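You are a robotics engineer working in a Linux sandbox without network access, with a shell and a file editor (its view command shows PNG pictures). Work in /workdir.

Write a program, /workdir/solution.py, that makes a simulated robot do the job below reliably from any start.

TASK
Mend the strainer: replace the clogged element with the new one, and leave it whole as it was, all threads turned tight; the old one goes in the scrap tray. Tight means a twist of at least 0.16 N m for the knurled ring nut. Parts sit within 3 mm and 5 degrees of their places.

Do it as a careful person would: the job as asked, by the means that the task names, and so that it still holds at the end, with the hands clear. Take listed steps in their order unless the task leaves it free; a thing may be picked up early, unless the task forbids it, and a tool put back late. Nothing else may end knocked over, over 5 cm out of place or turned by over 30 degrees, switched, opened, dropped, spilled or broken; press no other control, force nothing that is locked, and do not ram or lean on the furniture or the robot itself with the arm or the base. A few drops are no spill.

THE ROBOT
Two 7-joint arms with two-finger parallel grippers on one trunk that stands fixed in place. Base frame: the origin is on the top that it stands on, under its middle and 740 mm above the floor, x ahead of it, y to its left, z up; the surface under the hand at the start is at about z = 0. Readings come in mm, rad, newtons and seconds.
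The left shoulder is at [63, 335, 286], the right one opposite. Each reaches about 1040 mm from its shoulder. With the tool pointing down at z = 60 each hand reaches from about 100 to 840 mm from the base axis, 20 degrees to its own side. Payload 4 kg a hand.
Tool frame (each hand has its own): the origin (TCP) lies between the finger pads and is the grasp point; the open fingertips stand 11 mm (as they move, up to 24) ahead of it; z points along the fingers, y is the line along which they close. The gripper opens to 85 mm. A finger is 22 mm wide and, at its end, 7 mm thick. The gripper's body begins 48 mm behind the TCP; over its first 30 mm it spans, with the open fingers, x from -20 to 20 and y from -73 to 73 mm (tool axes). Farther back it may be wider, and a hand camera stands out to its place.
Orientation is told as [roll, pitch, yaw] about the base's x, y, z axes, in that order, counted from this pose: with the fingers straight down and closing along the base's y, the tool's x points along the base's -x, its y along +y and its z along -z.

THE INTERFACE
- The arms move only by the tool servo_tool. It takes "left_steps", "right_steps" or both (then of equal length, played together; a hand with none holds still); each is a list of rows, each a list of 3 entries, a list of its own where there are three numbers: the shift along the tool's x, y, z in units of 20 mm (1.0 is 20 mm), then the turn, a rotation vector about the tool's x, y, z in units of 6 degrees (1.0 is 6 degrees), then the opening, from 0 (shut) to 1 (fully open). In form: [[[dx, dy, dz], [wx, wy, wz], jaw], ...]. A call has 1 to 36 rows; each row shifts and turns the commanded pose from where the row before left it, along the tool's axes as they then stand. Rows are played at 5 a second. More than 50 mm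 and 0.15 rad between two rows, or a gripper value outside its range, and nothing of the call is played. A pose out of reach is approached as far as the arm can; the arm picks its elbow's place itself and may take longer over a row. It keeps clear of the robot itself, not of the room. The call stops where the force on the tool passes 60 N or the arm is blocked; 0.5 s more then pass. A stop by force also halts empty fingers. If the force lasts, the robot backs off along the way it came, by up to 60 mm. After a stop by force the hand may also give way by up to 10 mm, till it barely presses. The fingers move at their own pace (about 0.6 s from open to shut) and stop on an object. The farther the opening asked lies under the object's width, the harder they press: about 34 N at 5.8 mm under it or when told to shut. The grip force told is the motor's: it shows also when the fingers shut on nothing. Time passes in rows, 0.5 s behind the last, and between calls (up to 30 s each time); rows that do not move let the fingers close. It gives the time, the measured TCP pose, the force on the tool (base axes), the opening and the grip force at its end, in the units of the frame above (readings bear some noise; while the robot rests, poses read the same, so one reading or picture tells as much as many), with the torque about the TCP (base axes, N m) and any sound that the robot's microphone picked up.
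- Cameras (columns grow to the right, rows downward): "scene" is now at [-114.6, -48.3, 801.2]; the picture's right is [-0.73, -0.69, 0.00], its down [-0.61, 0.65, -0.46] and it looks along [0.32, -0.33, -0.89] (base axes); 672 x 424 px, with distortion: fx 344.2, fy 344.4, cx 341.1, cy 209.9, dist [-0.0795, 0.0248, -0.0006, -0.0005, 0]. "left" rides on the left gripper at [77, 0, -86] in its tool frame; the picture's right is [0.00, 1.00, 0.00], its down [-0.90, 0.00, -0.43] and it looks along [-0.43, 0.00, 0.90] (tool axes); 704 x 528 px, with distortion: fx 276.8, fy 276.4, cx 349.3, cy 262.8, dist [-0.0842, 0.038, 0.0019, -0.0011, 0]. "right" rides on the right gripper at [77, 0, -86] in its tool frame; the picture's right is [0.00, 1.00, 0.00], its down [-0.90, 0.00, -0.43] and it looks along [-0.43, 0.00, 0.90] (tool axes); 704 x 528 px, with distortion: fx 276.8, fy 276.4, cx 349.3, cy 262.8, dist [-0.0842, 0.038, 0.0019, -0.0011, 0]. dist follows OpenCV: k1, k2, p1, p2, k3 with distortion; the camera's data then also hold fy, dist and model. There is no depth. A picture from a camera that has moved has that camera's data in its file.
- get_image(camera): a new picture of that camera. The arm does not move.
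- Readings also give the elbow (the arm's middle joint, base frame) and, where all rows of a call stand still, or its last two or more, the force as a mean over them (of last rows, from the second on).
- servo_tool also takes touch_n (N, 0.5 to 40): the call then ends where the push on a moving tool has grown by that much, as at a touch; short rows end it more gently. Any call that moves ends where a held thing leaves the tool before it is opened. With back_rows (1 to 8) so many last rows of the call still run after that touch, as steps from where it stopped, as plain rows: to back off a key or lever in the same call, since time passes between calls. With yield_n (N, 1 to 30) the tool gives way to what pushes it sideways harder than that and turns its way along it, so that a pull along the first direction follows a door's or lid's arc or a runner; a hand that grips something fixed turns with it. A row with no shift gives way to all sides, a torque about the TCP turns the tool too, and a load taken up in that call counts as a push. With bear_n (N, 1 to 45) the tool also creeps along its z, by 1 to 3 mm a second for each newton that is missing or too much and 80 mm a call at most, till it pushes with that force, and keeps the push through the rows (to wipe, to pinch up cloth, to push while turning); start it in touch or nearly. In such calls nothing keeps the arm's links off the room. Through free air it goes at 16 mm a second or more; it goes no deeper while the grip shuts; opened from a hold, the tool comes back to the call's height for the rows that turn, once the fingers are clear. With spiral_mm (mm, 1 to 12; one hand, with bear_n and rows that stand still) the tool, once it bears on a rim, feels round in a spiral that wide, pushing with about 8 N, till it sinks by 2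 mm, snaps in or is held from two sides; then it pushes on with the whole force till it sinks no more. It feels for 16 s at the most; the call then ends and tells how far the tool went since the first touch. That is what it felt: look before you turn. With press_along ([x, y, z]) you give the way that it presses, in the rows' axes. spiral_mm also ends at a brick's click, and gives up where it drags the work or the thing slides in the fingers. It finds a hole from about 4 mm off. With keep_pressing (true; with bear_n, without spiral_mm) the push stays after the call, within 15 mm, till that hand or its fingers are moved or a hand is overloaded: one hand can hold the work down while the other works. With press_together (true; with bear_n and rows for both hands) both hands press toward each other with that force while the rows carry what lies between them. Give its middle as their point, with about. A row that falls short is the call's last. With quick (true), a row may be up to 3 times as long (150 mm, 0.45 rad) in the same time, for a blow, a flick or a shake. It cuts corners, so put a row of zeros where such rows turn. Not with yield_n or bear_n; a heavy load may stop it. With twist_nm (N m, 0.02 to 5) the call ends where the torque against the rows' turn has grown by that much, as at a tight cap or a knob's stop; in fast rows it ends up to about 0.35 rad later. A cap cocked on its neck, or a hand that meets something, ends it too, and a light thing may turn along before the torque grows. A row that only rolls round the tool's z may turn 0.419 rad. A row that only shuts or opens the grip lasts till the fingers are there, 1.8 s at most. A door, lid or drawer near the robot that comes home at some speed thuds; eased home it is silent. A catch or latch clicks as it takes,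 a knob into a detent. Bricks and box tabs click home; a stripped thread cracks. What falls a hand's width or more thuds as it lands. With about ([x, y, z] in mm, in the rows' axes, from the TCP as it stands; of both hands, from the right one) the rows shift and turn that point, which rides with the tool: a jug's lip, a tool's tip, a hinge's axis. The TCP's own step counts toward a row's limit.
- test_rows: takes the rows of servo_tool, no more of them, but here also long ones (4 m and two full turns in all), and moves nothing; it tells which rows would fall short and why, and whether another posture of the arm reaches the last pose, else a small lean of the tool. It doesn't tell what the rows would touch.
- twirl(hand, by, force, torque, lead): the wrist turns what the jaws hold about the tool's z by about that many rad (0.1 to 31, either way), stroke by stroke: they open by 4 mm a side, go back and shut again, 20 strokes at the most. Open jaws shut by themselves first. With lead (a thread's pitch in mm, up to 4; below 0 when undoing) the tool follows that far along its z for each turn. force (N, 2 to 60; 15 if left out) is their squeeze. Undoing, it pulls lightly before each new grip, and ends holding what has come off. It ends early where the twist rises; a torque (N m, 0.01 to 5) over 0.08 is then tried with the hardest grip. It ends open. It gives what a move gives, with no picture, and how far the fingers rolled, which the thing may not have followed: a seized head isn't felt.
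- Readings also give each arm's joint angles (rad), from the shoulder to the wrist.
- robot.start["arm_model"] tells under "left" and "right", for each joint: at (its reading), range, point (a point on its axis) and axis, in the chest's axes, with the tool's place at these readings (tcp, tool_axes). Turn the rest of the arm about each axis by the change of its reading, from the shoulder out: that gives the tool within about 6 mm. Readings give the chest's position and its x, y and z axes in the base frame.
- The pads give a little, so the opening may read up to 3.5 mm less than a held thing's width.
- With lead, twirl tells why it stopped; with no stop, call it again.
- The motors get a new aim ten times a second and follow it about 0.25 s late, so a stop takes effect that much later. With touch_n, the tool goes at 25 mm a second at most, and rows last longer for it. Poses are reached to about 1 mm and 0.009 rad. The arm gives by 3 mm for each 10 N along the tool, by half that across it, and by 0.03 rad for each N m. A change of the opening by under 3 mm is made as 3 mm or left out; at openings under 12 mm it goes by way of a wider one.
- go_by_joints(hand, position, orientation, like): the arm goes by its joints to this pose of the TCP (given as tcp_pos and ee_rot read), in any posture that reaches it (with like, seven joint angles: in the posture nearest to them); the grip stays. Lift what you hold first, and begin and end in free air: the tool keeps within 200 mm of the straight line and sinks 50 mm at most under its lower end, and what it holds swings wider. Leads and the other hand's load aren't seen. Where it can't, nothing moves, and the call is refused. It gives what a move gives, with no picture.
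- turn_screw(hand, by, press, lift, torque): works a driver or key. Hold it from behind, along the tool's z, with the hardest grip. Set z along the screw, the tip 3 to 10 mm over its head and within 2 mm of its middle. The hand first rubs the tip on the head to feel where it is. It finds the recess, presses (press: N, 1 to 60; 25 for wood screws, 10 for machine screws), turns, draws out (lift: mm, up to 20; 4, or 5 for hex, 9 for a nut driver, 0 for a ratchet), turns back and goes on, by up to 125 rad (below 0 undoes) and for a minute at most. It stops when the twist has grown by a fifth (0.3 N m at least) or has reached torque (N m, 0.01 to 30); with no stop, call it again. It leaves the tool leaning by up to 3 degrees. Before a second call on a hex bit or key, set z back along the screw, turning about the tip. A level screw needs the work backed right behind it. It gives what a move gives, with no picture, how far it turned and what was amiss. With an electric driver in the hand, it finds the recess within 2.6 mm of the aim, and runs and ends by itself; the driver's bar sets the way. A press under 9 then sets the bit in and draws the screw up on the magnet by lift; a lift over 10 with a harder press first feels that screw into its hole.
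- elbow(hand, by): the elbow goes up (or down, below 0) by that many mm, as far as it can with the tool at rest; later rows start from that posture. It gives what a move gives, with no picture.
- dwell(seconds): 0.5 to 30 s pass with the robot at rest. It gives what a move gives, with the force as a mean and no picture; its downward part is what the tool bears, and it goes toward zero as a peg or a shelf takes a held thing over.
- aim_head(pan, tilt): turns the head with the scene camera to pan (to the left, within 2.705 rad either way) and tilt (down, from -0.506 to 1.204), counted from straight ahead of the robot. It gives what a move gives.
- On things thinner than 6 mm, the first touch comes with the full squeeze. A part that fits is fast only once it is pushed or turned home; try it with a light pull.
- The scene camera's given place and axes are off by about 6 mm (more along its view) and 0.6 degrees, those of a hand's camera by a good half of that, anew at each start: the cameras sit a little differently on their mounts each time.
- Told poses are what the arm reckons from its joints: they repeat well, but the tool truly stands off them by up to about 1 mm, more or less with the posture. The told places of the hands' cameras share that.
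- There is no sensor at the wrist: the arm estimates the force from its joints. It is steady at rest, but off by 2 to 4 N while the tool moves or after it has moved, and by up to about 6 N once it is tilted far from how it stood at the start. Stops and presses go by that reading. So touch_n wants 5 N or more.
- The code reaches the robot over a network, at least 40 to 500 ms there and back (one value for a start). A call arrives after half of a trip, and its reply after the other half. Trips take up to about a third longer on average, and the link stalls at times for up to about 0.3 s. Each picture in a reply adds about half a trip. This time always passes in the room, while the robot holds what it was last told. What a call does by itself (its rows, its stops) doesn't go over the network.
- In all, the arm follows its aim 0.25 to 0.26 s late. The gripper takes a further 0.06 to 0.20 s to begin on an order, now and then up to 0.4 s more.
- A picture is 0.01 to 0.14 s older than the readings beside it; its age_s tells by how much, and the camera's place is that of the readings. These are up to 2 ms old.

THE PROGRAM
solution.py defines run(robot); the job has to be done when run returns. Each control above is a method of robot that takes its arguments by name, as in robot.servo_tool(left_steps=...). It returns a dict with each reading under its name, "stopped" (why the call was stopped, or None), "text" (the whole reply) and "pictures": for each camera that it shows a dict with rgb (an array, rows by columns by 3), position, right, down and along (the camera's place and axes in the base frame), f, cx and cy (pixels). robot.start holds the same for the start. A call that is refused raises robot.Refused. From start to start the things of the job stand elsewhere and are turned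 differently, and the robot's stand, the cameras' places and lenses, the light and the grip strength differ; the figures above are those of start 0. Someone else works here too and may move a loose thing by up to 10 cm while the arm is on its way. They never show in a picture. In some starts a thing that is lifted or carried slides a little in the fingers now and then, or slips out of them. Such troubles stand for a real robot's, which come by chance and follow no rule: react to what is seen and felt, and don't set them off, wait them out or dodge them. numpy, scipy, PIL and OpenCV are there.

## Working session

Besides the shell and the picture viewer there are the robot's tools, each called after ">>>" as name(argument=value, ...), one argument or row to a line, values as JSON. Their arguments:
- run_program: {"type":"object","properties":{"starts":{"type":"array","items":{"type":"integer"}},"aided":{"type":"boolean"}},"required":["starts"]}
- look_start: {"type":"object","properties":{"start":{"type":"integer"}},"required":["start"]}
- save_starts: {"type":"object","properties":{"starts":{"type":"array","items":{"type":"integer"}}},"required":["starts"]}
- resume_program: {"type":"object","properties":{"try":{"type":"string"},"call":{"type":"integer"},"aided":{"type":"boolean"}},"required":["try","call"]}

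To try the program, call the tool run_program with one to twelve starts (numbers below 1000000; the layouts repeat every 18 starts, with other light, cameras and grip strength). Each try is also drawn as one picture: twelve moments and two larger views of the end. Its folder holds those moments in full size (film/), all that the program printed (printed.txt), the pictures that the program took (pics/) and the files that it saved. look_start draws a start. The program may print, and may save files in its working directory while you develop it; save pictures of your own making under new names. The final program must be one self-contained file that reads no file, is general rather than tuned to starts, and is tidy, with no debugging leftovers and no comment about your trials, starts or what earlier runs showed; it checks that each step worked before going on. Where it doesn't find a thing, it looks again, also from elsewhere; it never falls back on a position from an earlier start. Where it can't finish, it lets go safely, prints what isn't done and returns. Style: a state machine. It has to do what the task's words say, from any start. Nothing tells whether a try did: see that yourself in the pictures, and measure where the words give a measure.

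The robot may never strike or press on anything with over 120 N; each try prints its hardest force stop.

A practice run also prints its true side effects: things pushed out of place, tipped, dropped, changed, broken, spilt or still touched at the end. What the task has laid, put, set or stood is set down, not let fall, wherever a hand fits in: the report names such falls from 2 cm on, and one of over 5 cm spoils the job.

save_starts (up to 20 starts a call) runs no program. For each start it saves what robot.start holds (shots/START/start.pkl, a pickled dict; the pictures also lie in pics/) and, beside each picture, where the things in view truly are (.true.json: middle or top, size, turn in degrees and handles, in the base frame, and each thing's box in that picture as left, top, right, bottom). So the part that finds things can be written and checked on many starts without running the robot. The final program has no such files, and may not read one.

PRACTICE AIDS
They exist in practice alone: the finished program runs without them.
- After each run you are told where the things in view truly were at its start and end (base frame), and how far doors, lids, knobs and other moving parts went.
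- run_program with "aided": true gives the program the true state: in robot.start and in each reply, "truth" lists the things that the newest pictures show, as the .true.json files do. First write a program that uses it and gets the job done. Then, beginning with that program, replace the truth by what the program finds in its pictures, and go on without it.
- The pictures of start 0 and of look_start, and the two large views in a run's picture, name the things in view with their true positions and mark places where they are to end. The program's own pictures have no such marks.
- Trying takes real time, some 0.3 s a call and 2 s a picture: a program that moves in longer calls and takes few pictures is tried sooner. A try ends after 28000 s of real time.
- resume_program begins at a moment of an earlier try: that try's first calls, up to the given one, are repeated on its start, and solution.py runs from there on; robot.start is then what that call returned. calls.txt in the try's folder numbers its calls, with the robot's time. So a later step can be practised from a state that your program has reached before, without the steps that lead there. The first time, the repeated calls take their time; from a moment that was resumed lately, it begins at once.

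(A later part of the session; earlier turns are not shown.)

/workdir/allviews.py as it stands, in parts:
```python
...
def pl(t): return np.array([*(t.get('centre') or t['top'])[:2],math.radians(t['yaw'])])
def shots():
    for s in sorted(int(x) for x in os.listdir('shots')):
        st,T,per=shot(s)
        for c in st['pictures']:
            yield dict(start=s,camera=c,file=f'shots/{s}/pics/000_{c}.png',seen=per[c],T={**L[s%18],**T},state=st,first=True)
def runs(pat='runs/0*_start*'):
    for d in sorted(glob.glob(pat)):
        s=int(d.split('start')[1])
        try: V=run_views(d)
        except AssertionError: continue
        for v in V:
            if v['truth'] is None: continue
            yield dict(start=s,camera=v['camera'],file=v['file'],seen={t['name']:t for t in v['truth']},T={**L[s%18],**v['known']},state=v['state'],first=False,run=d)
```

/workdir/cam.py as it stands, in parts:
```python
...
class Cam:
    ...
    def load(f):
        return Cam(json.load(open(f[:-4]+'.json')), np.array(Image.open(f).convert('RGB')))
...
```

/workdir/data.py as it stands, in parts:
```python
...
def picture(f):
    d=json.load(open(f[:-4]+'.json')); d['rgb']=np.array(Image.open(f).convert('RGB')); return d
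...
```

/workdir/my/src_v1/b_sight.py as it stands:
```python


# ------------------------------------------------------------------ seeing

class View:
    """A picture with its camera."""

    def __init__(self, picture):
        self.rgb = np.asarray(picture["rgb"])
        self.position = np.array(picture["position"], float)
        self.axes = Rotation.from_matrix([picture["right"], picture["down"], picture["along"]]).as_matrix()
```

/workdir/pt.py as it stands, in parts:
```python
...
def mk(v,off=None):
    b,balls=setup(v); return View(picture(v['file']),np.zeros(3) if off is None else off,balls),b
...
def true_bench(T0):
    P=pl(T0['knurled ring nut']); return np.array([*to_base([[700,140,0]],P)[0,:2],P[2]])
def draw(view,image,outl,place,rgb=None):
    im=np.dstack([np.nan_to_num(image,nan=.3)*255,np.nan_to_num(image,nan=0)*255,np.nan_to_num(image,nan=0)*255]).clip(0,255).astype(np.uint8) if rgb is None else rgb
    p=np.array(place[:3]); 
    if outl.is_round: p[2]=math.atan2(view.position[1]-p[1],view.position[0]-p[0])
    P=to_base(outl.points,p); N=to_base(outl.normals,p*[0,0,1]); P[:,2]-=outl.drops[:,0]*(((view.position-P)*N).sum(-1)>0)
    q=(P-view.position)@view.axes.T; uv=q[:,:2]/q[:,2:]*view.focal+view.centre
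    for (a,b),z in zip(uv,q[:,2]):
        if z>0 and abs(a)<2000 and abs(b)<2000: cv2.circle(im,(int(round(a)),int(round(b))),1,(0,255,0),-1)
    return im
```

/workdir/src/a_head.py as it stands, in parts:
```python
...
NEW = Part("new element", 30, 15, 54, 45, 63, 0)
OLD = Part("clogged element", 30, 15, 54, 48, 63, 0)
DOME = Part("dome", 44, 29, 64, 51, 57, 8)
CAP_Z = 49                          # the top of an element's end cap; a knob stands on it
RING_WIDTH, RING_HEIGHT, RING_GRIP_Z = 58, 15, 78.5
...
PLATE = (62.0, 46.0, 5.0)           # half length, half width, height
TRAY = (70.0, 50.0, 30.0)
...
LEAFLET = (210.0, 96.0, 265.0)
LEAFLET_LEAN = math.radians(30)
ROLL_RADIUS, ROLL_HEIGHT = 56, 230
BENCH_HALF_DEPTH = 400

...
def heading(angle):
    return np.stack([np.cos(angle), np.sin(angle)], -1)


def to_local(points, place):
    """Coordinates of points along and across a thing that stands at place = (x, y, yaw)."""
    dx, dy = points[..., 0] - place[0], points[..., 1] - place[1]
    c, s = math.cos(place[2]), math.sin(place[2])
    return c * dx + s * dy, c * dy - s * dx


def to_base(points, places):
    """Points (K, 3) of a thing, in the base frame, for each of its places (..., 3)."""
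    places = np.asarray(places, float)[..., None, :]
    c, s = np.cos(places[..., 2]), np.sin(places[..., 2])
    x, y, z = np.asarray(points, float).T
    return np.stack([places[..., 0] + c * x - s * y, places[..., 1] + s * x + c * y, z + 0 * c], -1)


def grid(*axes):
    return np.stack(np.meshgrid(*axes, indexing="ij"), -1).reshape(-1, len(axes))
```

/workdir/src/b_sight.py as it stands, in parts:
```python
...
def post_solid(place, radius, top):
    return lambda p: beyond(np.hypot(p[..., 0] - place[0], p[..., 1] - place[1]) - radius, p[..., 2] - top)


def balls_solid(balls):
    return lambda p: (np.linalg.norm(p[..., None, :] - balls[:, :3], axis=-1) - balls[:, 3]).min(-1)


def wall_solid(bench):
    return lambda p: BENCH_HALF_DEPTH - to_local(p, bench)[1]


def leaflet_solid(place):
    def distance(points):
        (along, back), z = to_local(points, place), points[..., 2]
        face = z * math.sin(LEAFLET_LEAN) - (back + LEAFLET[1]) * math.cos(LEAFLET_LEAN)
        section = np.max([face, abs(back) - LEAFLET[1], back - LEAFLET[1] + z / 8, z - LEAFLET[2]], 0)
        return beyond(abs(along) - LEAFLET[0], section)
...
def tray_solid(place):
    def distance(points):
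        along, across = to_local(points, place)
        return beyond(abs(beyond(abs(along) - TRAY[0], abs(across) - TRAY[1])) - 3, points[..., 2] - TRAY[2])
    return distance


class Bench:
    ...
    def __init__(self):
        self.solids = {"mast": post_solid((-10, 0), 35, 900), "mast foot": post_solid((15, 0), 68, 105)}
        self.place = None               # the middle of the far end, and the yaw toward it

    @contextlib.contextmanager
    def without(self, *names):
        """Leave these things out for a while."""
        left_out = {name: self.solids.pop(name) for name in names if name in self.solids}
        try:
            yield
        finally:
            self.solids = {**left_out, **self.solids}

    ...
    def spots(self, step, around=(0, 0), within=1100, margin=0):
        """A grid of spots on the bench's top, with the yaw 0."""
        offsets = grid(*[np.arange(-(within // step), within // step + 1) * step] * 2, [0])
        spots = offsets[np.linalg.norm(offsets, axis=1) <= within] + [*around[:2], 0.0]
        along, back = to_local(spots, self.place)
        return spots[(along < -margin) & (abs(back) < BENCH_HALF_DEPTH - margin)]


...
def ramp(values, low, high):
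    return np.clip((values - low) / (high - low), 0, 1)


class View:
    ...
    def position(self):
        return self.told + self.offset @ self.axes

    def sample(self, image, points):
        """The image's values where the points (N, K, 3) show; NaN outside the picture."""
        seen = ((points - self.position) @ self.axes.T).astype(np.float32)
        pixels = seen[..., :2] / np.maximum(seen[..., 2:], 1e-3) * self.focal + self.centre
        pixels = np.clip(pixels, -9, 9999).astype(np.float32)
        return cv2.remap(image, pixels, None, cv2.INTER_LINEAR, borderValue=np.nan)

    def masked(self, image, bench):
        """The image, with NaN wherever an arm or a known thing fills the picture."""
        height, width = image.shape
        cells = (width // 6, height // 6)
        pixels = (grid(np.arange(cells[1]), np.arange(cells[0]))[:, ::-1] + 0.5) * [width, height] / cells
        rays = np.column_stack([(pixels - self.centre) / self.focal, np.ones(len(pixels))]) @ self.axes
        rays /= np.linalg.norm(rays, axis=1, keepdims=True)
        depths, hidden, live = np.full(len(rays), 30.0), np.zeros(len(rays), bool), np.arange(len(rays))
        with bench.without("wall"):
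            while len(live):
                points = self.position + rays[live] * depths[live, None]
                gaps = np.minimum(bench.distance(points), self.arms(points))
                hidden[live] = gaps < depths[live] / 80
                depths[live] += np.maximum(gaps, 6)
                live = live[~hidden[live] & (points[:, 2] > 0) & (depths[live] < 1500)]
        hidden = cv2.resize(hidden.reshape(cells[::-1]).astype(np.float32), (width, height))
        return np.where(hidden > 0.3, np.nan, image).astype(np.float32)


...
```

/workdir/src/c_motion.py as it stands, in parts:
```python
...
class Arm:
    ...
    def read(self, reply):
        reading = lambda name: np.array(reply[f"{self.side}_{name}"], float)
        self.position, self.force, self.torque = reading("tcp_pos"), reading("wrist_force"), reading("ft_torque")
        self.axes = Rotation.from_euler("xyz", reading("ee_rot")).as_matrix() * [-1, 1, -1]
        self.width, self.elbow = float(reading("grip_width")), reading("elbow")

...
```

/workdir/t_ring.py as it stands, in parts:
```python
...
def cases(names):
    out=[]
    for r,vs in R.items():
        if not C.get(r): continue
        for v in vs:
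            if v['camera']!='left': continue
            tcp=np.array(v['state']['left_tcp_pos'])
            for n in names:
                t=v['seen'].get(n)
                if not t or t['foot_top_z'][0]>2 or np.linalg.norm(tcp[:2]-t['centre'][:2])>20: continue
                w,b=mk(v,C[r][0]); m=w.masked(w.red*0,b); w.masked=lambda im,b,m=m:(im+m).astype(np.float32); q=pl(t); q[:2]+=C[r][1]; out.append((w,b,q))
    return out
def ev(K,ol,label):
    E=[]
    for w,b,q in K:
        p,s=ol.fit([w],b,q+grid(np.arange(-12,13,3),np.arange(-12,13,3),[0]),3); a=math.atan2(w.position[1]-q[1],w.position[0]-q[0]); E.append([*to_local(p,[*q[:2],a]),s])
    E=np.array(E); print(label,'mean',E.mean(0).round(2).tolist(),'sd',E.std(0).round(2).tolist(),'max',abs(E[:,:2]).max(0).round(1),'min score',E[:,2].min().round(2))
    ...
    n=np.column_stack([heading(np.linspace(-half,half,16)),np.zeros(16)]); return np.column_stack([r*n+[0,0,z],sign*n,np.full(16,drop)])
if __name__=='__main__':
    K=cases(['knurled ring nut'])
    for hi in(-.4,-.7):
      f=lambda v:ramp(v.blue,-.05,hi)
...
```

View /workdir/my/v.png

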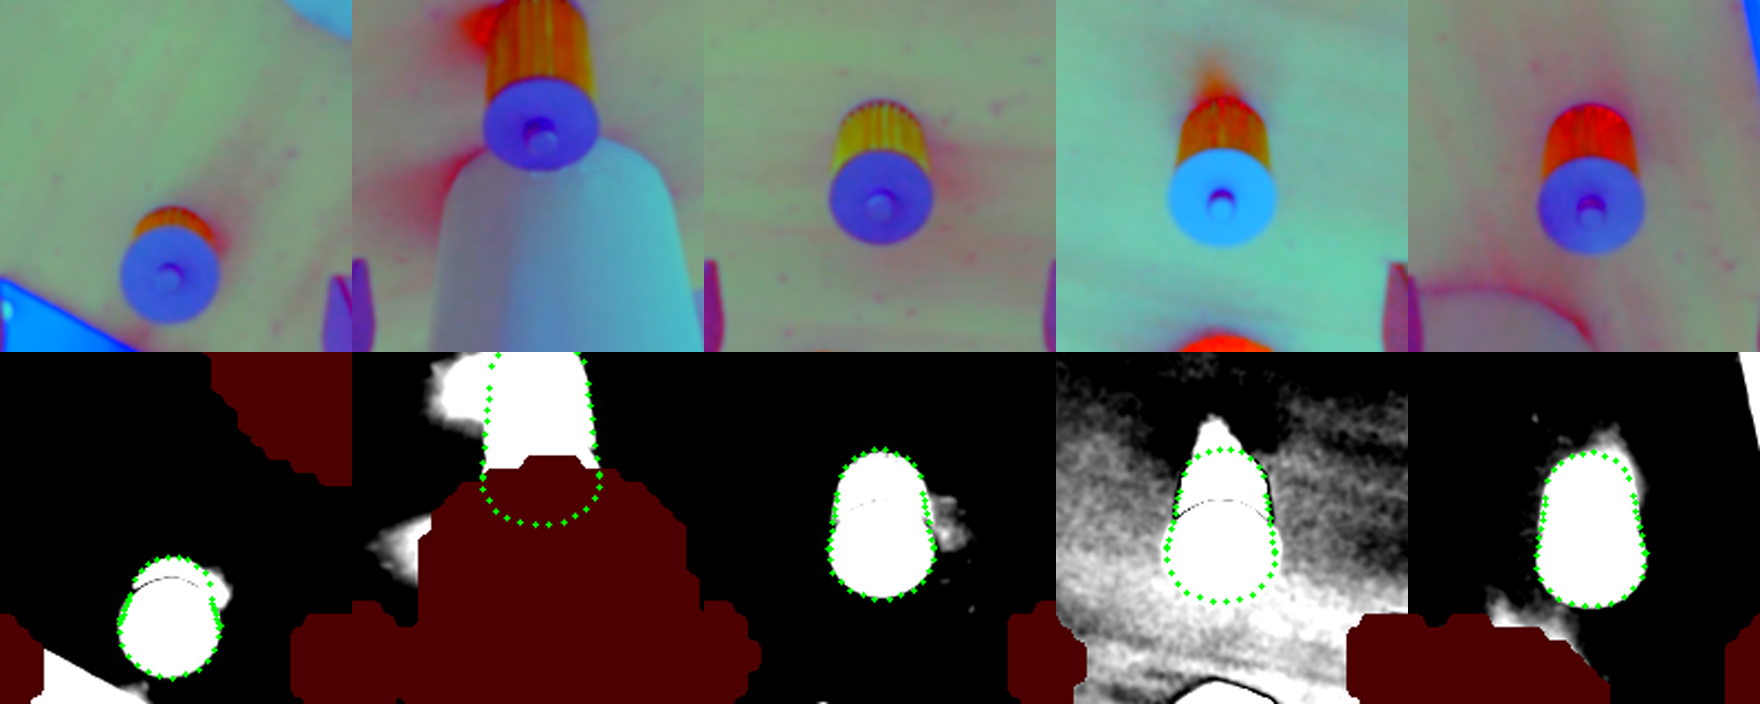

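```bash
cd /workdir && python - <<'E'
s=open('/workdir/src/b_sight.py').read()
a=s.index('    def masked(self'); 
s=s[:a]+'''    def mask(self, bench):
        """An image that is 0, but NaN wherever an arm or a known thing fills the picture."""
        height, width = self.light.shape
        cells = (width // 6, height // 6)
        pixels = (grid(np.arange(cells[1]), np.arange(cells[0]))[:, ::-1] + 0.5) * [width, height] / cells
        rays = np.column_stack([(pixels - self.centre) / self.focal, np.ones(len(pixels))]) @ self.axes
        rays /= np.linalg.norm(rays, axis=1, keepdims=True)
        depths, hidden, live = np.full(len(rays), 30.0), np.zeros(len(rays), bool), np.arange(len(rays))
        with bench.without("wall"):
            while len(live):
                points = self.position + rays[live] * depths[live, None]
                gaps = np.minimum(bench.distance(points), self.arms(points))
                hidden[live] = gaps < depths[live] / 80
                depths[live] += np.maximum(gaps, 6)
                live = live[~hidden[live] & (points[:, 2] > 0) & (depths[live] < 1500)]
        hidden = cv2.resize(hidden.reshape(cells[::-1]).astype(np.float32), (width, height))
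        return np.where(hidden > 0.3, np.nan, 0).astype(np.float32)


class Outline:
    """The edges by which a thing is known, in layers of (edges, the colour that lies inside them).

    An edge is rows of (point, outward normal, drop): on the side that faces the camera, the
    outline lies lower by the drop. A round thing has its x turned toward each camera.
    """

    def __init__(self, *layers, is_round=False):
        self.layers = [(np.vstack(edges), colour) for edges, colour in layers]
        self.is_round = is_round
        self.size = max(np.linalg.norm(edges[:, :2], axis=1).max() for edges, _ in self.layers)

    def contrast(self, view, image, edges, places, gap):
        """How much more of the colour lies inside than outside, for each place (x, y, yaw, lift) and edge point."""
        turned = places[:, :3].copy()
        if self.is_round:
            turned[:, 2] = np.arctan2(view.position[1] - places[:, 1], view.position[0] - places[:, 0])
        points, normals = to_base(edges[:, :3], turned), to_base(edges[:, 3:6], turned * [0, 0, 1])
        sight = view.position - points
        points[..., 2] += places[:, 3:] - edges[:, 6] * ((sight * normals).sum(-1) > 0)
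        step = normals * np.maximum(gap, 1.5 * np.linalg.norm(sight, axis=-1, keepdims=True) / view.focal[0])
        return np.clip(view.sample(image, points - step) - view.sample(image, points + step), -1, 1)

    def fit(self, views, bench, places, gap, with_lift=False):
        """The best of these places (x, y, yaw), about a gap apart, refined. Returns it and its match, up to 1."""
        masks = [view.mask(bench) for view in views]
        layers = [(view, (colour(view) + mask).astype(np.float32), edges)
                  for view, mask in zip(views, masks) for edges, colour in self.layers]
        needed = 0.7 * sum(len(edges) for edges, _ in self.layers)

        def match(places, gap):
            scores = []
            for some in np.array_split(places, len(places) // 2000 + 1):
                contrast = np.hstack([self.contrast(*layer, some, gap) for layer in layers])
                scores.append(np.nansum(contrast, 1) / np.maximum(np.isfinite(contrast).sum(1), needed))
            return np.concatenate(scores)

        places = np.column_stack([places, np.zeros(len(places))])
        units = [1, 1, 0 if self.is_round else 1 / self.size, 3 if with_lift else 0]
        moves = grid(*[np.unique([-unit, 0, unit]) for unit in units])
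        moves = moves[np.argsort(abs(moves).sum(1))]
        scores, found = match(places, gap), []
        while len(found) < 3 and (not found or scores.max() > found[0][1] / 2):
            place = places[scores.argmax()]
            scores[np.linalg.norm(places[:, :2] - place[:2], axis=1) < 3 * gap] = -np.inf
            for step in gap / 2.0 ** np.arange(1, 6):
                for _ in range(8):
                    best = match(place + step * moves, 2 * step).argmax()
                    place = place + step * moves[best]
                    if best == 0:
                        break
            found.append((place, match(place[None], gap)[0]))
        return max(found, key=lambda pair: pair[1])


def edge(start, end, normal, drop=0, count=12):
    share = (np.arange(count)[:, None] + 0.5) / count
    return np.column_stack([np.add(start, share * np.subtract(end, start)), np.tile([*normal, drop], (count, 1))])


def arc(radius, top, drop=0, reach=math.pi, outward=1, count=24):
    normals = np.column_stack([heading(((np.arange(count) + 0.5) / count * 2 - 1) * reach), np.zeros(count)])
    return np.column_stack([radius * normals + [0, 0, top], outward * normals, np.full(count, drop)])


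def flanks(radius, top):
    return [edge((0, side * radius, 0), (0, side * radius, top), (0, side, 0), count=8) for side in (-1, 1)]


def box(x, y, top, drop, count=12):
    return [edges for side in (-1, 1) for edges in (
        edge((side * x, -0.9 * y, top), (side * x, 0.9 * y, top), (side, 0, 0), drop, count),
        edge((-0.9 * x, side * y, top), (0.9 * x, side * y, top), (0, side, 0), drop, count))]


def bench_edges():
    sides = [edge((-1000, side * BENCH_HALF_DEPTH, 0), (0, side * BENCH_HALF_DEPTH, 0), (0, side, 0), count=24)
             for side in (-1, 1)]
    return sides + [edge((0, -BENCH_HALF_DEPTH, 0), (0, BENCH_HALF_DEPTH, 0), (1, 0, 0), count=20)]


def leaflet_edges():
    up = np.array([0, math.sin(LEAFLET_LEAN), math.cos(LEAFLET_LEAN)])
    foot, wide = np.array([0, -LEAFLET[1], 0]), np.array([LEAFLET[0], 0, 0])
    head = foot + up * LEAFLET[2] / up[2]
    return [edge(foot - wide, foot + wide, -up), edge(head - wide, head + wide, up),
            edge(foot - wide, head - wide, (-1, 0, 0)), edge(foot + wide, head + wide, (1, 0, 0))]


BENCH_OUTLINE = Outline((bench_edges(), lambda view: view.wood))
LEAFLET_OUTLINE = Outline((leaflet_edges(), lambda view: ramp(view.cool, 0.04, 0.2)))
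ROLL_OUTLINE = Outline(([arc(ROLL_RADIUS, ROLL_HEIGHT, ROLL_HEIGHT), *flanks(ROLL_RADIUS, ROLL_HEIGHT)],
                        lambda view: ramp(view.cool, 0.02, 0.1) * ramp(view.light, -0.7, -0.3)), is_round=True)
PLATE_OUTLINE = Outline((box(*PLATE, PLATE[2], 24), lambda view: np.clip(view.cool, 0, 1)))
TRAY_OUTLINE = Outline((box(*TRAY, TRAY[2]), lambda view: ramp(view.red, 0.2, 0.8)))
RING_OUTLINE = Outline(([arc(28.7, RING_HEIGHT, RING_HEIGHT, 1.7), arc(21.5, RING_HEIGHT, 0, 1.5, -1)],
                        lambda view: ramp(view.blue, -0.05, -0.4)), is_round=True)
ELEMENT_OUTLINE = Outline(([arc(NEW.radius, CAP_Z, CAP_Z, count=16), *flanks(NEW.radius, CAP_Z)], lambda view: -view.light / 0.6),
                          ([arc(NEW.radius, CAP_Z)], lambda view: view.cool / 0.3),
                          ([arc(NEW.radius, 0, 0, 1.5, count=8), *flanks(NEW.radius, CAP_Z - 8)], lambda view: -view.cool / 0.3),
                          is_round=True)
'''
open('/workdir/src/b_sight.py','w').write(s)
s=open('/workdir/t_ring.py').read()
s=s.replace("m=w.masked(w.red*0,b); w.masked=lambda im,b,m=m:(im+m).astype(np.float32);","m=w.mask(b); w.mask=lambda b,m=m:m;")
s=s[:s.index('def arc')]+'''if __name__=='__main__':
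    ev(cases(['knurled ring nut']),RING_OUTLINE,'ring'); ev(cases(['new element']),ELEMENT_OUTLINE,'el')
'''
open('/workdir/t_ring.py','w').write(s)
s=open('/workdir/pt.py').read()
s=s[:s.index('def draw')]+'''def draw(view,outl,place,im):
    p=np.array(place[:3]); im=im.copy()
    if outl.is_round: p[2]=math.atan2(view.position[1]-p[1],view.position[0]-p[0])
    for E,_ in outl.layers:
        P=to_base(E[:,:3],p); N=to_base(E[:,3:6],p*[0,0,1]); P[:,2]-=E[:,6]*(((view.position-P)*N).sum(-1)>0)
        q=(P-view.position)@view.axes.T; uv=q[:,:2]/q[:,2:]*view.focal+view.centre
        for (a,b),z in zip(uv,q[:,2]):
            if z>0 and abs(a)<2000 and abs(b)<2000: im[max(int(round(b)),0):int(round(b))+1,max(int(round(a)),0):int(round(a))+1]=(0,255,0)
    return im
def undist(v):
    p=picture(v['file']); return cv2.undistort(p['rgb'],np.array([[p['f'],0,p['cx']],[0,p['fy'],p['cy']],[0,0,1]]),np.array(p['dist']))
def furnish(b,T,dome=True):
    P=pl(L_of(T)); b.place=true_bench({'knurled ring nut':L_of(T)})
    b.solids.update(strainer=post_solid(P,32,121),barbs=post_solid(P,56,42),plate=post_solid(P,70,8),leaflet=leaflet_solid(pl(T['strainer leaflet'])),roll=post_solid(pl(T['shop paper roll']),56,230))
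    if 'scrap' in T: b.solids['tray']=tray_solid(pl(T['scrap']))
    return P
def L_of(T): return T['_plate']
'''
open('/workdir/pt.py','w').write(s)
s=open('/workdir/allviews.py').read()
s=s.replace("T={**L[s%18],**T}","T={**L[s%18],**T,'_plate':L[s%18]['knurled ring nut']}").replace("T={**L[s%18],**v['known']}","T={**L[s%18],**v['known'],**{t['name']:t for t in v['truth']},'_plate':L[s%18]['knurled ring nut']}")
open('/workdir/allviews.py','w').write(s)
E
./build.sh z_aid.py; python t_ring.py
cat > t_el.py <<'E'
from pt import *
import multiprocessing as mp
def one(v):
    w,b=mk(v); T=v['T']; furnish(b,T); out=[]
    things={n:T[n] for n in('new element','clogged element','knurled ring nut') if T[n]['foot_top_z'][0]<3}
    for n,t in things.items(): b.solids[n]=post_solid(pl(t),*((29,64) if 'ring' in n else (15,54)))
    G=b.spots(5,within=800,margin=10)
    for ol,nm in((ELEMENT_OUTLINE,'el'),(RING_OUTLINE,'ring')):
        p,s=ol.fit([w],b,G,4); out.append(('false '+nm,s,p,np.linalg.norm(p[:2]-w.position[:2])))
    for n,t in things.items():
        if n in v['seen']:
            with b.without(n):
                ol=RING_OUTLINE if 'ring' in n else ELEMENT_OUTLINE
                p,s=ol.fit([w],b,b.spots(5,pl(t),40),4); out.append((n,s,p[:2]-pl(t)[:2],np.linalg.norm([*(p[:2]-w.position[:2]),w.position[2]])))
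    return v['file'],v['camera'],out
if __name__=='__main__':
    A=list(shots())+[v for v in runs() if 'start10' not in v['run'] and 'start17' not in v['run']]
    with mp.Pool(2) as P: R=P.map(one,A)
    pickle.dump(R,open('my/el.pkl','wb'))
E
cat > t_el2.py <<'E'
import pickle,numpy as np,collections
np.set_printoptions(precision=2,suppress=True,linewidth=200)
R=pickle.load(open('my/el.pkl','rb')); S=collections.defaultdict(list)
for f,c,out in R:
    for n,s,p,d in out: S[n,c=='scene'].append((s,f,p[:2].round(),round(d)))
for k in sorted(S):
    a=sorted(S[k],key=lambda x:x[0]); s=[x[0] for x in a]; print(k,len(a),np.percentile(s,[0,5,10,25,50,75,90,95,100]))
    for x in (a[-4:] if 'false' in k[0] else a[:6]): print('     ',round(x[0],2),*x[1:])
E
time OMP_NUM_THREADS=1 python t_el.py; python t_el2.py
```

```text
1033 solution.py
ring mean [-0.24, -0.34, 0.95] sd [0.34, 0.62, 0.06] max [1.1 1.4] min score 0.84
el mean [0.1, -0.12, 0.66] sd [0.6, 0.59, 0.1] max [1.1 1.5] min score 0.45
('clogged element', False) 94 [0.   0.   0.   0.   0.38 0.75 0.82 0.84 0.86]
      0.0 runs/014_start0/pics/358_right.png [-40.   0.] 731
      0.0 runs/015_start1/pics/326_right.png [-40.   0.] 653
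      0.0 runs/015_start12/pics/412_right.png [-40.   0.] 680
      0.0 runs/015_start14/pics/191_left.png [-40.   0.] 417
      0.0 runs/015_start14/pics/317_right.png [-40.   0.] 783
      0.0 runs/015_start14/pics/328_left.png [-40.   0.] 554
('clogged element', True) 4 [0.   0.   0.   0.   0.27 0.57 0.61 0.62 0.63]
      0.0 runs/015_start14/pics/326_scene.png [-40.   0.] 829
      0.0 runs/015_start8/pics/1145_scene.png [-40.   0.] 837
      0.55 runs/015_start4/pics/342_scene.png [10.  8.] 961
      0.63 runs/015_start6/pics/173_scene.png [12. -5.] 864
('false el', False) 225 [0.   0.05 0.06 0.09 0.14 0.2  0.24 0.26 0.34]
      0.3 runs/014_start0/pics/352_right.png [-218.  318.] 879
      0.31 runs/015_start9/pics/018_left.png [-231.  -71.] 487
      0.33 runs/015_start2/pics/342_right.png [-203.  304.] 858
      0.34 runs/015_start4/pics/344_left.png [-447.  174.] 801
('false el', True) 64 [0.06 0.07 0.07 0.08 0.14 0.21 0.25 0.29 0.4 ]
      0.29 runs/015_start14/pics/006_scene.png [-165.  485.] 485
      0.3 shots/14/pics/000_scene.png [-165.  484.] 484
      0.31 runs/015_start14/pics/007_scene.png [-164.  485.] 485
      0.4 shots/15/pics/000_scene.png [ 270. -141.] 377
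('false ring', False) 225 [0.   0.   0.   0.01 0.03 0.06 0.1  0.12 0.39]
      0.19 runs/015_start6/pics/177_left.png [ 282. -681.] 859
      0.2 runs/015_start14/pics/354_right.png [ 754. -216.] 100
      0.27 runs/015_start6/pics/409_right.png [ 644. -338.] 125
      0.39 runs/015_start4/pics/344_left.png [-465.  167.] 819
('false ring', True) 64 [0.   0.01 0.01 0.01 0.03 0.05 0.08 0.22 0.28]
      0.24 runs/015_start14/pics/006_scene.png [-119.  552.] 546
      0.27 runs/015_start14/pics/326_scene.png [-158.  511.] 510
      0.27 runs/015_start14/pics/007_scene.png [-149.  523.] 520
      0.28 shots/14/pics/000_scene.png [-149.  525.] 522
('knurled ring nut', False) 34 [0.   0.   0.   0.25 0.91 0.99 1.   1.   1.  ]
      0.0 runs/014_start0/pics/177_left.png [-40.   0.] 356
      0.0 runs/015_start12/pics/167_right.png [-40.   0.] 423
      0.0 runs/015_start12/pics/185_left.png [-40.   0.] 395
      0.0 runs/015_start16/pics/173_left.png [-40.   0.] 274
      0.0 runs/015_start3/pics/174_right.png [-40.   0.] 390
      0.0 runs/015_start4/pics/169_left.png [-40.   0.] 337
('knurled ring nut', True) 1 [0.62 0.62 0.62 0.62 0.62 0.62 0.62 0.62 0.62]
      0.62 runs/015_start6/pics/173_scene.png [ 18. -10.] 944
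('new element', False) 139 [0.   0.   0.   0.07 0.58 0.72 0.85 0.91 0.96]
      0.0 shots/0/pics/000_right.png [-40.   0.] 644
      0.0 shots/0/pics/000_left.png [-40.   0.] 581
      0.0 shots/5/pics/000_left.png [-40.   0.] 578
      0.0 shots/8/pics/000_right.png [-40.   0.] 633
      0.0 shots/8/pics/000_left.png [-40.   0.] 638
      0.0 shots/11/pics/000_left.png [-40.   0.] 575
('new element', True) 59 [0.   0.02 0.36 0.61 0.75 0.77 0.79 0.8  0.81]
      0.0 shots/53/pics/000_scene.png [34. 15.] 943
      0.02 runs/015_start14/pics/006_scene.png [-27. -26.] 930
      0.02 runs/015_start14/pics/007_scene.png [-33. -18.] 926
      0.02 shots/71/pics/000_scene.png [10. 33.] 925
      0.03 shots/14/pics/000_scene.png [-36. -16.] 924
      0.31 shots/12/pics/000_scene.png [8. 0.] 1016
real	3m38.660s
user	6m54.126s
sys	0m7.386s
```

```bash
cd /workdir && cat > t_v.py <<'E'
from pt import *
R=pickle.load(open('my/el.pkl','rb')); A={v['file']:v for v in list(shots())+list(runs())}
ims=[]
for f,c,out in R:
    for n,s,p,d in out:
        if 'false' not in n and .015<s<.45 and d<1100:
            v=A[f]; w,b=mk(v); furnish(b,v['T']); q=(np.array(v['T'][n]['centre'])-w.position)@w.axes.T; uv=q[:2]/q[2]*w.focal+w.centre
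            im=undist(v); m=np.isnan(w.mask(b)); im=np.clip(im*1.5,0,255).astype(np.uint8); im[m,0]=np.minimum(im[m,0].astype(int)+50,255)
            im=cv2.resize(cv2.getRectSubPix(im,(90,90),tuple(map(float,uv))),(225,225),interpolation=cv2.INTER_CUBIC); cv2.putText(im,f'{n[:3]} {s:.2f} {d:.0f} {c[0]}{v["start"]}',(2,14),0,.5,(255,255,0)); ims.append(im)
print(len(ims)); ims=ims[:40]; ims+=[ims[0]*0]*(-len(ims)%8)
Image.fromarray(np.vstack([np.hstack(ims[i:i+8]) for i in range(0,len(ims),8)])).save('my/v.png')
E
python t_v.py
```

```text
55
```

View /workdir/my/v.png

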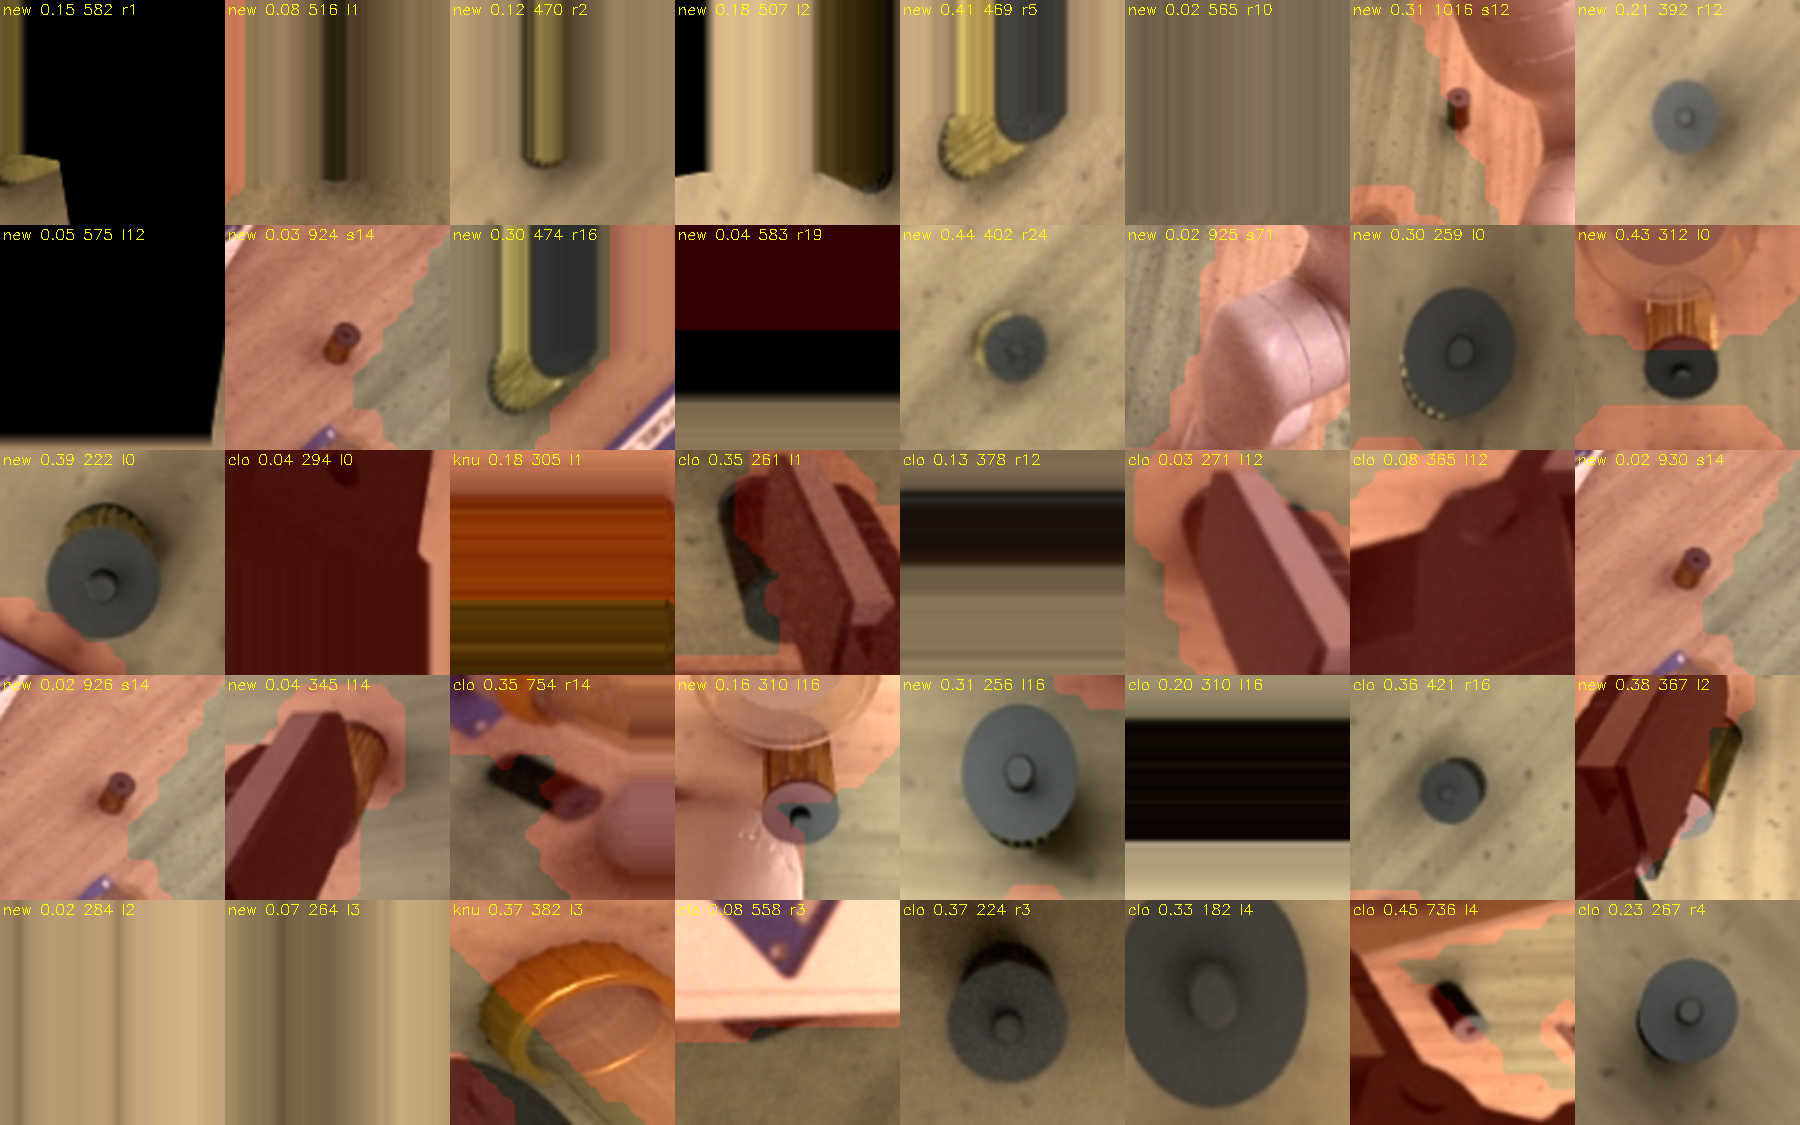

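```bash
cd /workdir && cat > t_v.py <<'E'
from pt import *
A={v['file']:v for v in list(shots())+list(runs())}
ims=[]
for f in ['shots/14/pics/000_scene.png','runs/015_start8/pics/007_scene.png','runs/015_start8/pics/022_left.png','runs/015_start8/pics/014_left.png','runs/015_start8/pics/017_left.png','runs/015_start8/pics/1148_right.png']:
    v=A[f]; w,b=mk(v); furnish(b,v['T']); print(w.told)
    im=undist(v); m=np.isnan(w.mask(b)); im=np.clip(im*1.4,0,255).astype(np.uint8); im[m,0]=np.minimum(im[m,0].astype(int)+50,255)
    for z in range(0,700,50):
        q=(np.array([0,0,z])-w.position)@w.axes.T
        if q[2]>10: cv2.circle(im,tuple(np.round(q[:2]/q[2]*w.focal+w.centre).astype(int).tolist()),2,(0,255,0),-1)
    ims.append(cv2.resize(im,(620,440)))
Image.fromarray(np.vstack([np.hstack(ims[i:i+3]) for i in range(0,len(ims),3)])).save('my/v.png')
E
python t_v.py
```

```text
[-88.5   6.3 806.6]
[-108.9  -42.6  801.3]
[  51.  -175.6  255.5]
[ 152.7 -168.   255.9]
[143.5 -52.8 255.2]
[  58.8 -824.1  476.2]
```

View /workdir/my/v.png

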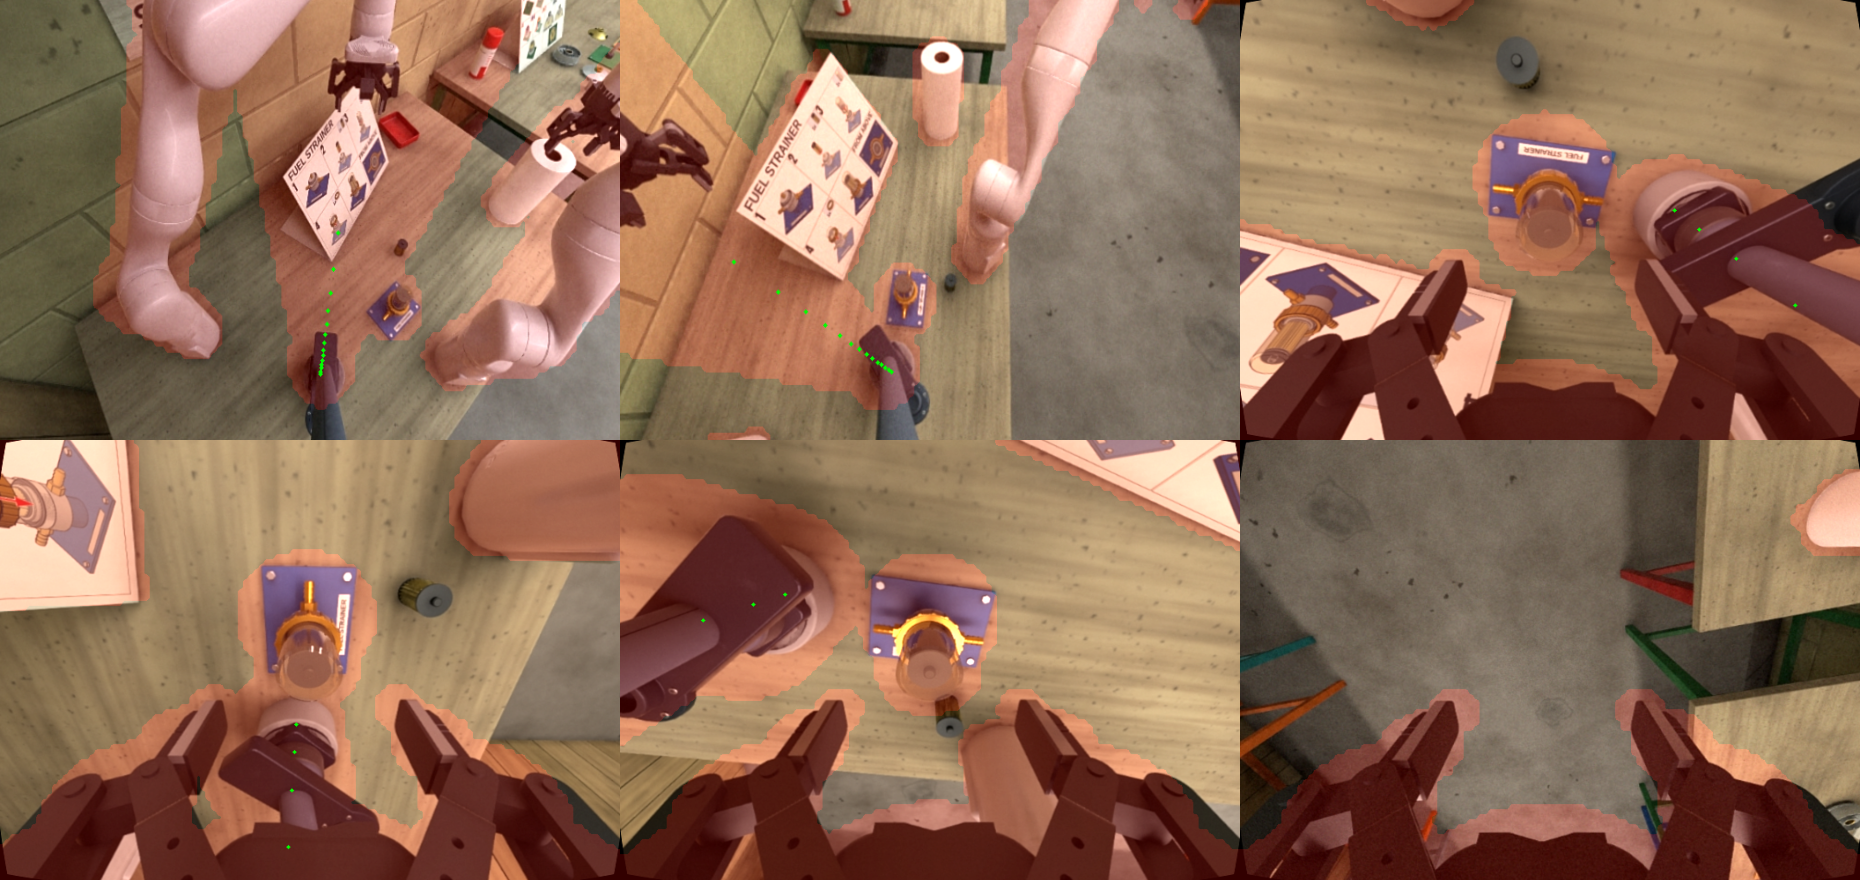

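```bash
cd /workdir && cat > t_v.py <<'E'
from pt import *
A={v['file']:v for v in list(shots())+list(runs())}
N=[];D=[]
for f,a,b in [('shots/14/pics/000_scene.png',(352,385),(355,424)),('runs/015_start8/pics/007_scene.png',(287,361),(307,424)),('runs/015_start8/pics/022_left.png',(565,318),(704,384)),('runs/015_start8/pics/017_left.png',(104,240),(0,266)),('runs/015_start8/pics/014_left.png',(331,432),(333,465))]:
    w,_=mk(A[f]); r=[np.array([*((np.array(p)-w.centre)/w.focal),1])@w.axes for p in(a,b)]; n=np.cross(*r); n/=np.linalg.norm(n); N.append(n); D.append(n@w.position)
N=np.array(N);D=np.array(D)
for z in(100,200,400,700):
    x=np.linalg.lstsq(N[:,:2],D-N[:,2]*z,rcond=None)[0]; print(z,x,N[:,:2]@x+N[:,2]*z-D)
E
python t_v.py
```

```text
100 [ 4.5 -4.7] [-1.7 -7.6 -2.5 11.7 -0.8]
200 [-18.9   0.7] [ 4.   1.7  4.4 -7.2 -1.3]
400 [-65.7  11.6] [ 15.3  20.2  18.2 -45.   -2.2]
700 [-135.9   27.9] [  32.3   48.1   38.9 -101.7   -3.6]
```

```bash
cd /workdir && python - <<'E'
s=open('/workdir/src/b_sight.py').read()
s=s.replace('''        self.solids = {"mast": post_solid((-10, 0), 35, 900), "mast foot": post_solid((15, 0), 68, 105)}
        self.place = None               # the middle of the far end, and the yaw toward it
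''','''        self.solids = {"mast": balls_solid(np.linspace([-5, 0, 100, 32], [-160, 0, 780, 32], 20)),
                       "mast foot": post_solid((15, 0), 68, 105)}
        self.place = None               # its middle, and the yaw that has the wall on the left
''')
s=s.replace("lambda p: BENCH_HALF_DEPTH - to_local(p, bench)[1]","lambda p: BENCH[1] - to_local(p, bench)[1]")
s=s.replace("return spots[(along < -margin) & (abs(back) < BENCH_HALF_DEPTH - margin)]","return spots[(abs(along) < BENCH[0] - margin) & (abs(back) < BENCH[1] - margin)]")
a=s.index('def bench_edges'); b=s.index('def leaflet_edges'); s=s[:a]+s[b:]
s=s.replace("Outline((bench_edges(), lambda view: view.wood))","Outline((box(*BENCH, 0, 0, 20), lambda view: view.wood))")
s=s.replace('''    outline lies lower by the drop. A round thing has its x turned toward each camera.
    """

    def __init__(self, *layers, is_round=False):
        self.layers = [(np.vstack(edges), colour) for edges, colour in layers]
        self.is_round = is_round
''','''    outline lies lower by the drop. A round thing has its x turned toward each camera, and may
    have a lid (radius, height) that hides the edges under it.
    """

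    def __init__(self, *layers, is_round=False, lid=None):
        self.layers = [(np.vstack(edges), colour) for edges, colour in layers]
        self.is_round, self.lid = is_round, lid
''')
s=s.replace('''        """How much more of the colour lies inside than outside, for each place (x, y, yaw, lift) and edge point."""''','''        """For each place (x, y, yaw, lift) and edge point: how much more of the colour lies
        inside than outside, and whether the point should be in sight."""''')
s=s.replace('''        return np.clip(view.sample(image, points - step) - view.sample(image, points + step), -1, 1)
''','''        contrast = np.clip(view.sample(image, points - step) - view.sample(image, points + step), -1, 1)
        in_sight = np.ones(contrast.shape, bool)
        if self.lid:
            under = self.lid[1] - points[..., 2:]
            passing = points[..., :2] + sight[..., :2] * under / sight[..., 2:] - places[:, None, :2]
            in_sight = (under[..., 0] < 1) | (np.linalg.norm(passing, axis=-1) > self.lid[0] + 1)
        return np.where(in_sight, contrast, np.nan), in_sight
''')
s=s.replace('''        needed = 0.7 * sum(len(edges) for edges, _ in self.layers)
''','')
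s=s.replace('''                contrast = np.hstack([self.contrast(*layer, some, gap) for layer in layers])
                scores''','''                contrast, in_sight = map(np.hstack, zip(*[self.contrast(*layer, some, gap) for layer in layers]))
                needed = 0.7 * in_sight.sum(1) / len(views)
                scores''')
a=s.index('ELEMENT_OUTLINE =')
s=s[:a]
s=s.replace('''BENCH_OUTLINE = ''','''def element_outline(pleats):
    """A standing element: dark as a whole, with a grey cap over pleats of the given colour."""
    radius = NEW.radius
    return Outline(([arc(radius, CAP_Z, CAP_Z, count=16), *flanks(radius, CAP_Z)], lambda view: -view.light / 0.6),
                   ([arc(radius, CAP_Z)], lambda view: view.cool / 0.3),
                   ([arc(radius, 0, 0, 1.5, count=8), *flanks(radius, CAP_Z - 8)], pleats),
                   is_round=True, lid=(radius, CAP_Z))


BENCH_OUTLINE = ''')
s+='''STANDING = {NEW: element_outline(lambda view: -view.blue / 0.25 - view.red / 0.2),
            OLD: element_outline(lambda view: view.red / 0.15 + view.blue / 0.6), DOME: RING_OUTLINE}
'''
open('/workdir/src/b_sight.py','w').write(s)
s=open('/workdir/src/a_head.py').read()
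s=s.replace("BENCH_HALF_DEPTH = 400","BENCH = (700.0, 400.0)")
open('/workdir/src/a_head.py','w').write(s)
s=open('/workdir/pt.py').read()
s=s.replace("[[700,140,0]]","[[0,140,0]]")
open('/workdir/pt.py','w').write(s)
E
./build.sh z_aid.py
cat > t_el.py <<'E'
from pt import *
import multiprocessing as mp
N={'new element':NEW,'clogged element':OLD,'knurled ring nut':DOME}
def one(v):
    w,b=mk(v); T=v['T']; furnish(b,T); out=[]
    things={n:T[n] for n in N if T[n]['foot_top_z'][0]<3}
    for n,t in things.items(): b.solids[n]=post_solid(pl(t),*((35,70) if 'ring' in n else (22,60)))
    if hash(v['file'])%2==0:
        G=b.spots(5,within=800,margin=10)
        for n in ('new element','clogged element'):
            p,s=STANDING[N[n]].fit([w],b,G,4); out.append(('false '+n,s,p,np.linalg.norm(p[:2]-w.position[:2])))
    for n,t in things.items():
        with b.without(n):
            pts=np.array(t['centre'])+np.array([[15,0,20],[-15,0,20],[0,15,20],[0,-15,20],[0,0,-25],[0,0,27]])
            if not np.isfinite(w.sample(w.mask(b),pts[None])).all(): continue
            for m in ([n] if 'ring' in n else ['new element','clogged element']):
                p,s=STANDING[N[m]].fit([w],b,b.spots(5,pl(t),40),4); out.append((n if m==n else 'false '+m[:3]+' on other',s,p[:2]-pl(t)[:2],np.linalg.norm([*(p[:2]-w.position[:2]),w.position[2]])))
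    return v['file'],v['camera'],out
if __name__=='__main__':
    A=list(shots())+[v for v in runs() if '015_start10' not in v['run'] and '015_start17' not in v['run']]
    with mp.Pool(2) as P: R=P.map(one,A)
    pickle.dump(R,open('my/el.pkl','wb'))
E
sed -i 's/a\[-4:\]/a[-2:]/; s/a\[:6\]/a[:3]/' t_el2.py; time OMP_NUM_THREADS=1 python t_el.py; python t_el2.py
```

```text
1043 solution.py
('clogged element', False) 43 [0.67 0.74 0.77 0.8  0.85 0.88 0.9  0.91 0.96]
      0.67 runs/015_start4/pics/345_right.png [2. 2.] 268
      0.69 runs/015_start4/pics/358_right.png [2. 2.] 212
      0.74 runs/015_start14/pics/314_right.png [12. -6.] 749
('clogged element', True) 3 [0.65 0.65 0.66 0.66 0.66 0.68 0.68 0.69 0.69]
      0.65 runs/015_start14/pics/326_scene.png [-8. -5.] 837
      0.66 runs/015_start8/pics/1145_scene.png [-1. -9.] 848
      0.69 runs/015_start6/pics/173_scene.png [12. -5.] 864
('false clo on other', False) 78 [0.26 0.34 0.39 0.46 0.51 0.56 0.6  0.66 0.77]
      0.74 shots/12/pics/000_right.png [ 3. -1.] 392
      0.77 runs/014_start0/pics/010_left.png [ 4. -6.] 259
('false clo on other', True) 53 [0.47 0.48 0.49 0.52 0.52 0.54 0.57 0.59 0.67]
      0.66 runs/015_start16/pics/006_scene.png [-5.  2.] 884
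      0.67 runs/015_start16/pics/007_scene.png [-5.  2.] 884
('false clogged element', False) 119 [0.   0.05 0.06 0.08 0.12 0.18 0.23 0.28 0.29]
      0.29 runs/015_start9/pics/021_left.png [-246.  -64.] 504
      0.29 runs/015_start3/pics/379_right.png [-265.  303.] 902
('false clogged element', True) 33 [0.06 0.07 0.08 0.09 0.11 0.2  0.32 0.42 0.43]
      0.42 runs/015_start8/pics/1145_scene.png [-82. -29.] 30
      0.43 shots/8/pics/000_scene.png [-82. -29.] 30
('false new element', False) 119 [0.01 0.05 0.06 0.08 0.13 0.2  0.28 0.31 0.62]
      0.38 runs/014_start0/pics/352_right.png [-225.  324.] 888
      0.62 runs/015_start6/pics/409_right.png [ 667. -349.] 101
('false new element', True) 33 [0.07 0.08 0.09 0.1  0.14 0.23 0.29 0.42 0.43]
      0.42 runs/015_start8/pics/1145_scene.png [-82. -29.] 30
      0.43 shots/8/pics/000_scene.png [-82. -29.] 30
('false new on other', False) 43 [0.45 0.46 0.49 0.53 0.56 0.65 0.69 0.75 0.96]
      0.76 runs/015_start4/pics/326_right.png [1. 2.] 423
      0.96 runs/015_start4/pics/169_left.png [-2.  4.] 182
('false new on other', True) 3 [0.52 0.52 0.53 0.55 0.59 0.61 0.62 0.63 0.63]
      0.59 runs/015_start14/pics/326_scene.png [-7. -4.] 837
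      0.63 runs/015_start8/pics/1145_scene.png [-1. -8.] 848
('knurled ring nut', False) 21 [0.54 0.62 0.8  0.92 0.99 1.   1.   1.   1.  ]
      0.54 runs/015_start6/pics/177_left.png [-4. -1.] 712
      0.62 runs/015_start9/pics/184_left.png [ 2. -2.] 214
      0.8 runs/014_start0/pics/193_left.png [5. 1.] 229
('knurled ring nut', True) 1 [0.62 0.62 0.62 0.62 0.62 0.62 0.62 0.62 0.62]
      0.62 runs/015_start6/pics/173_scene.png [ 18. -10.] 944
('new element', False) 78 [0.59 0.7  0.73 0.76 0.83 0.88 0.91 0.95 0.97]
      0.59 runs/015_start16/pics/023_left.png [-2.  2.] 257
      0.66 runs/015_start8/pics/022_left.png [-1.  2.] 258
      0.69 shots/13/pics/000_right.png [ 7. -9.] 587
('new element', True) 53 [0.62 0.65 0.67 0.71 0.75 0.76 0.78 0.79 0.81]
      0.62 runs/015_start8/pics/006_scene.png [ 0. -9.] 837
      0.63 runs/015_start8/pics/007_scene.png [ 0. -8.] 837
      0.64 runs/014_start0/pics/006_scene.png [6. 4.] 833
real	3m44.054s
user	7m0.064s
sys	0m6.497s
```

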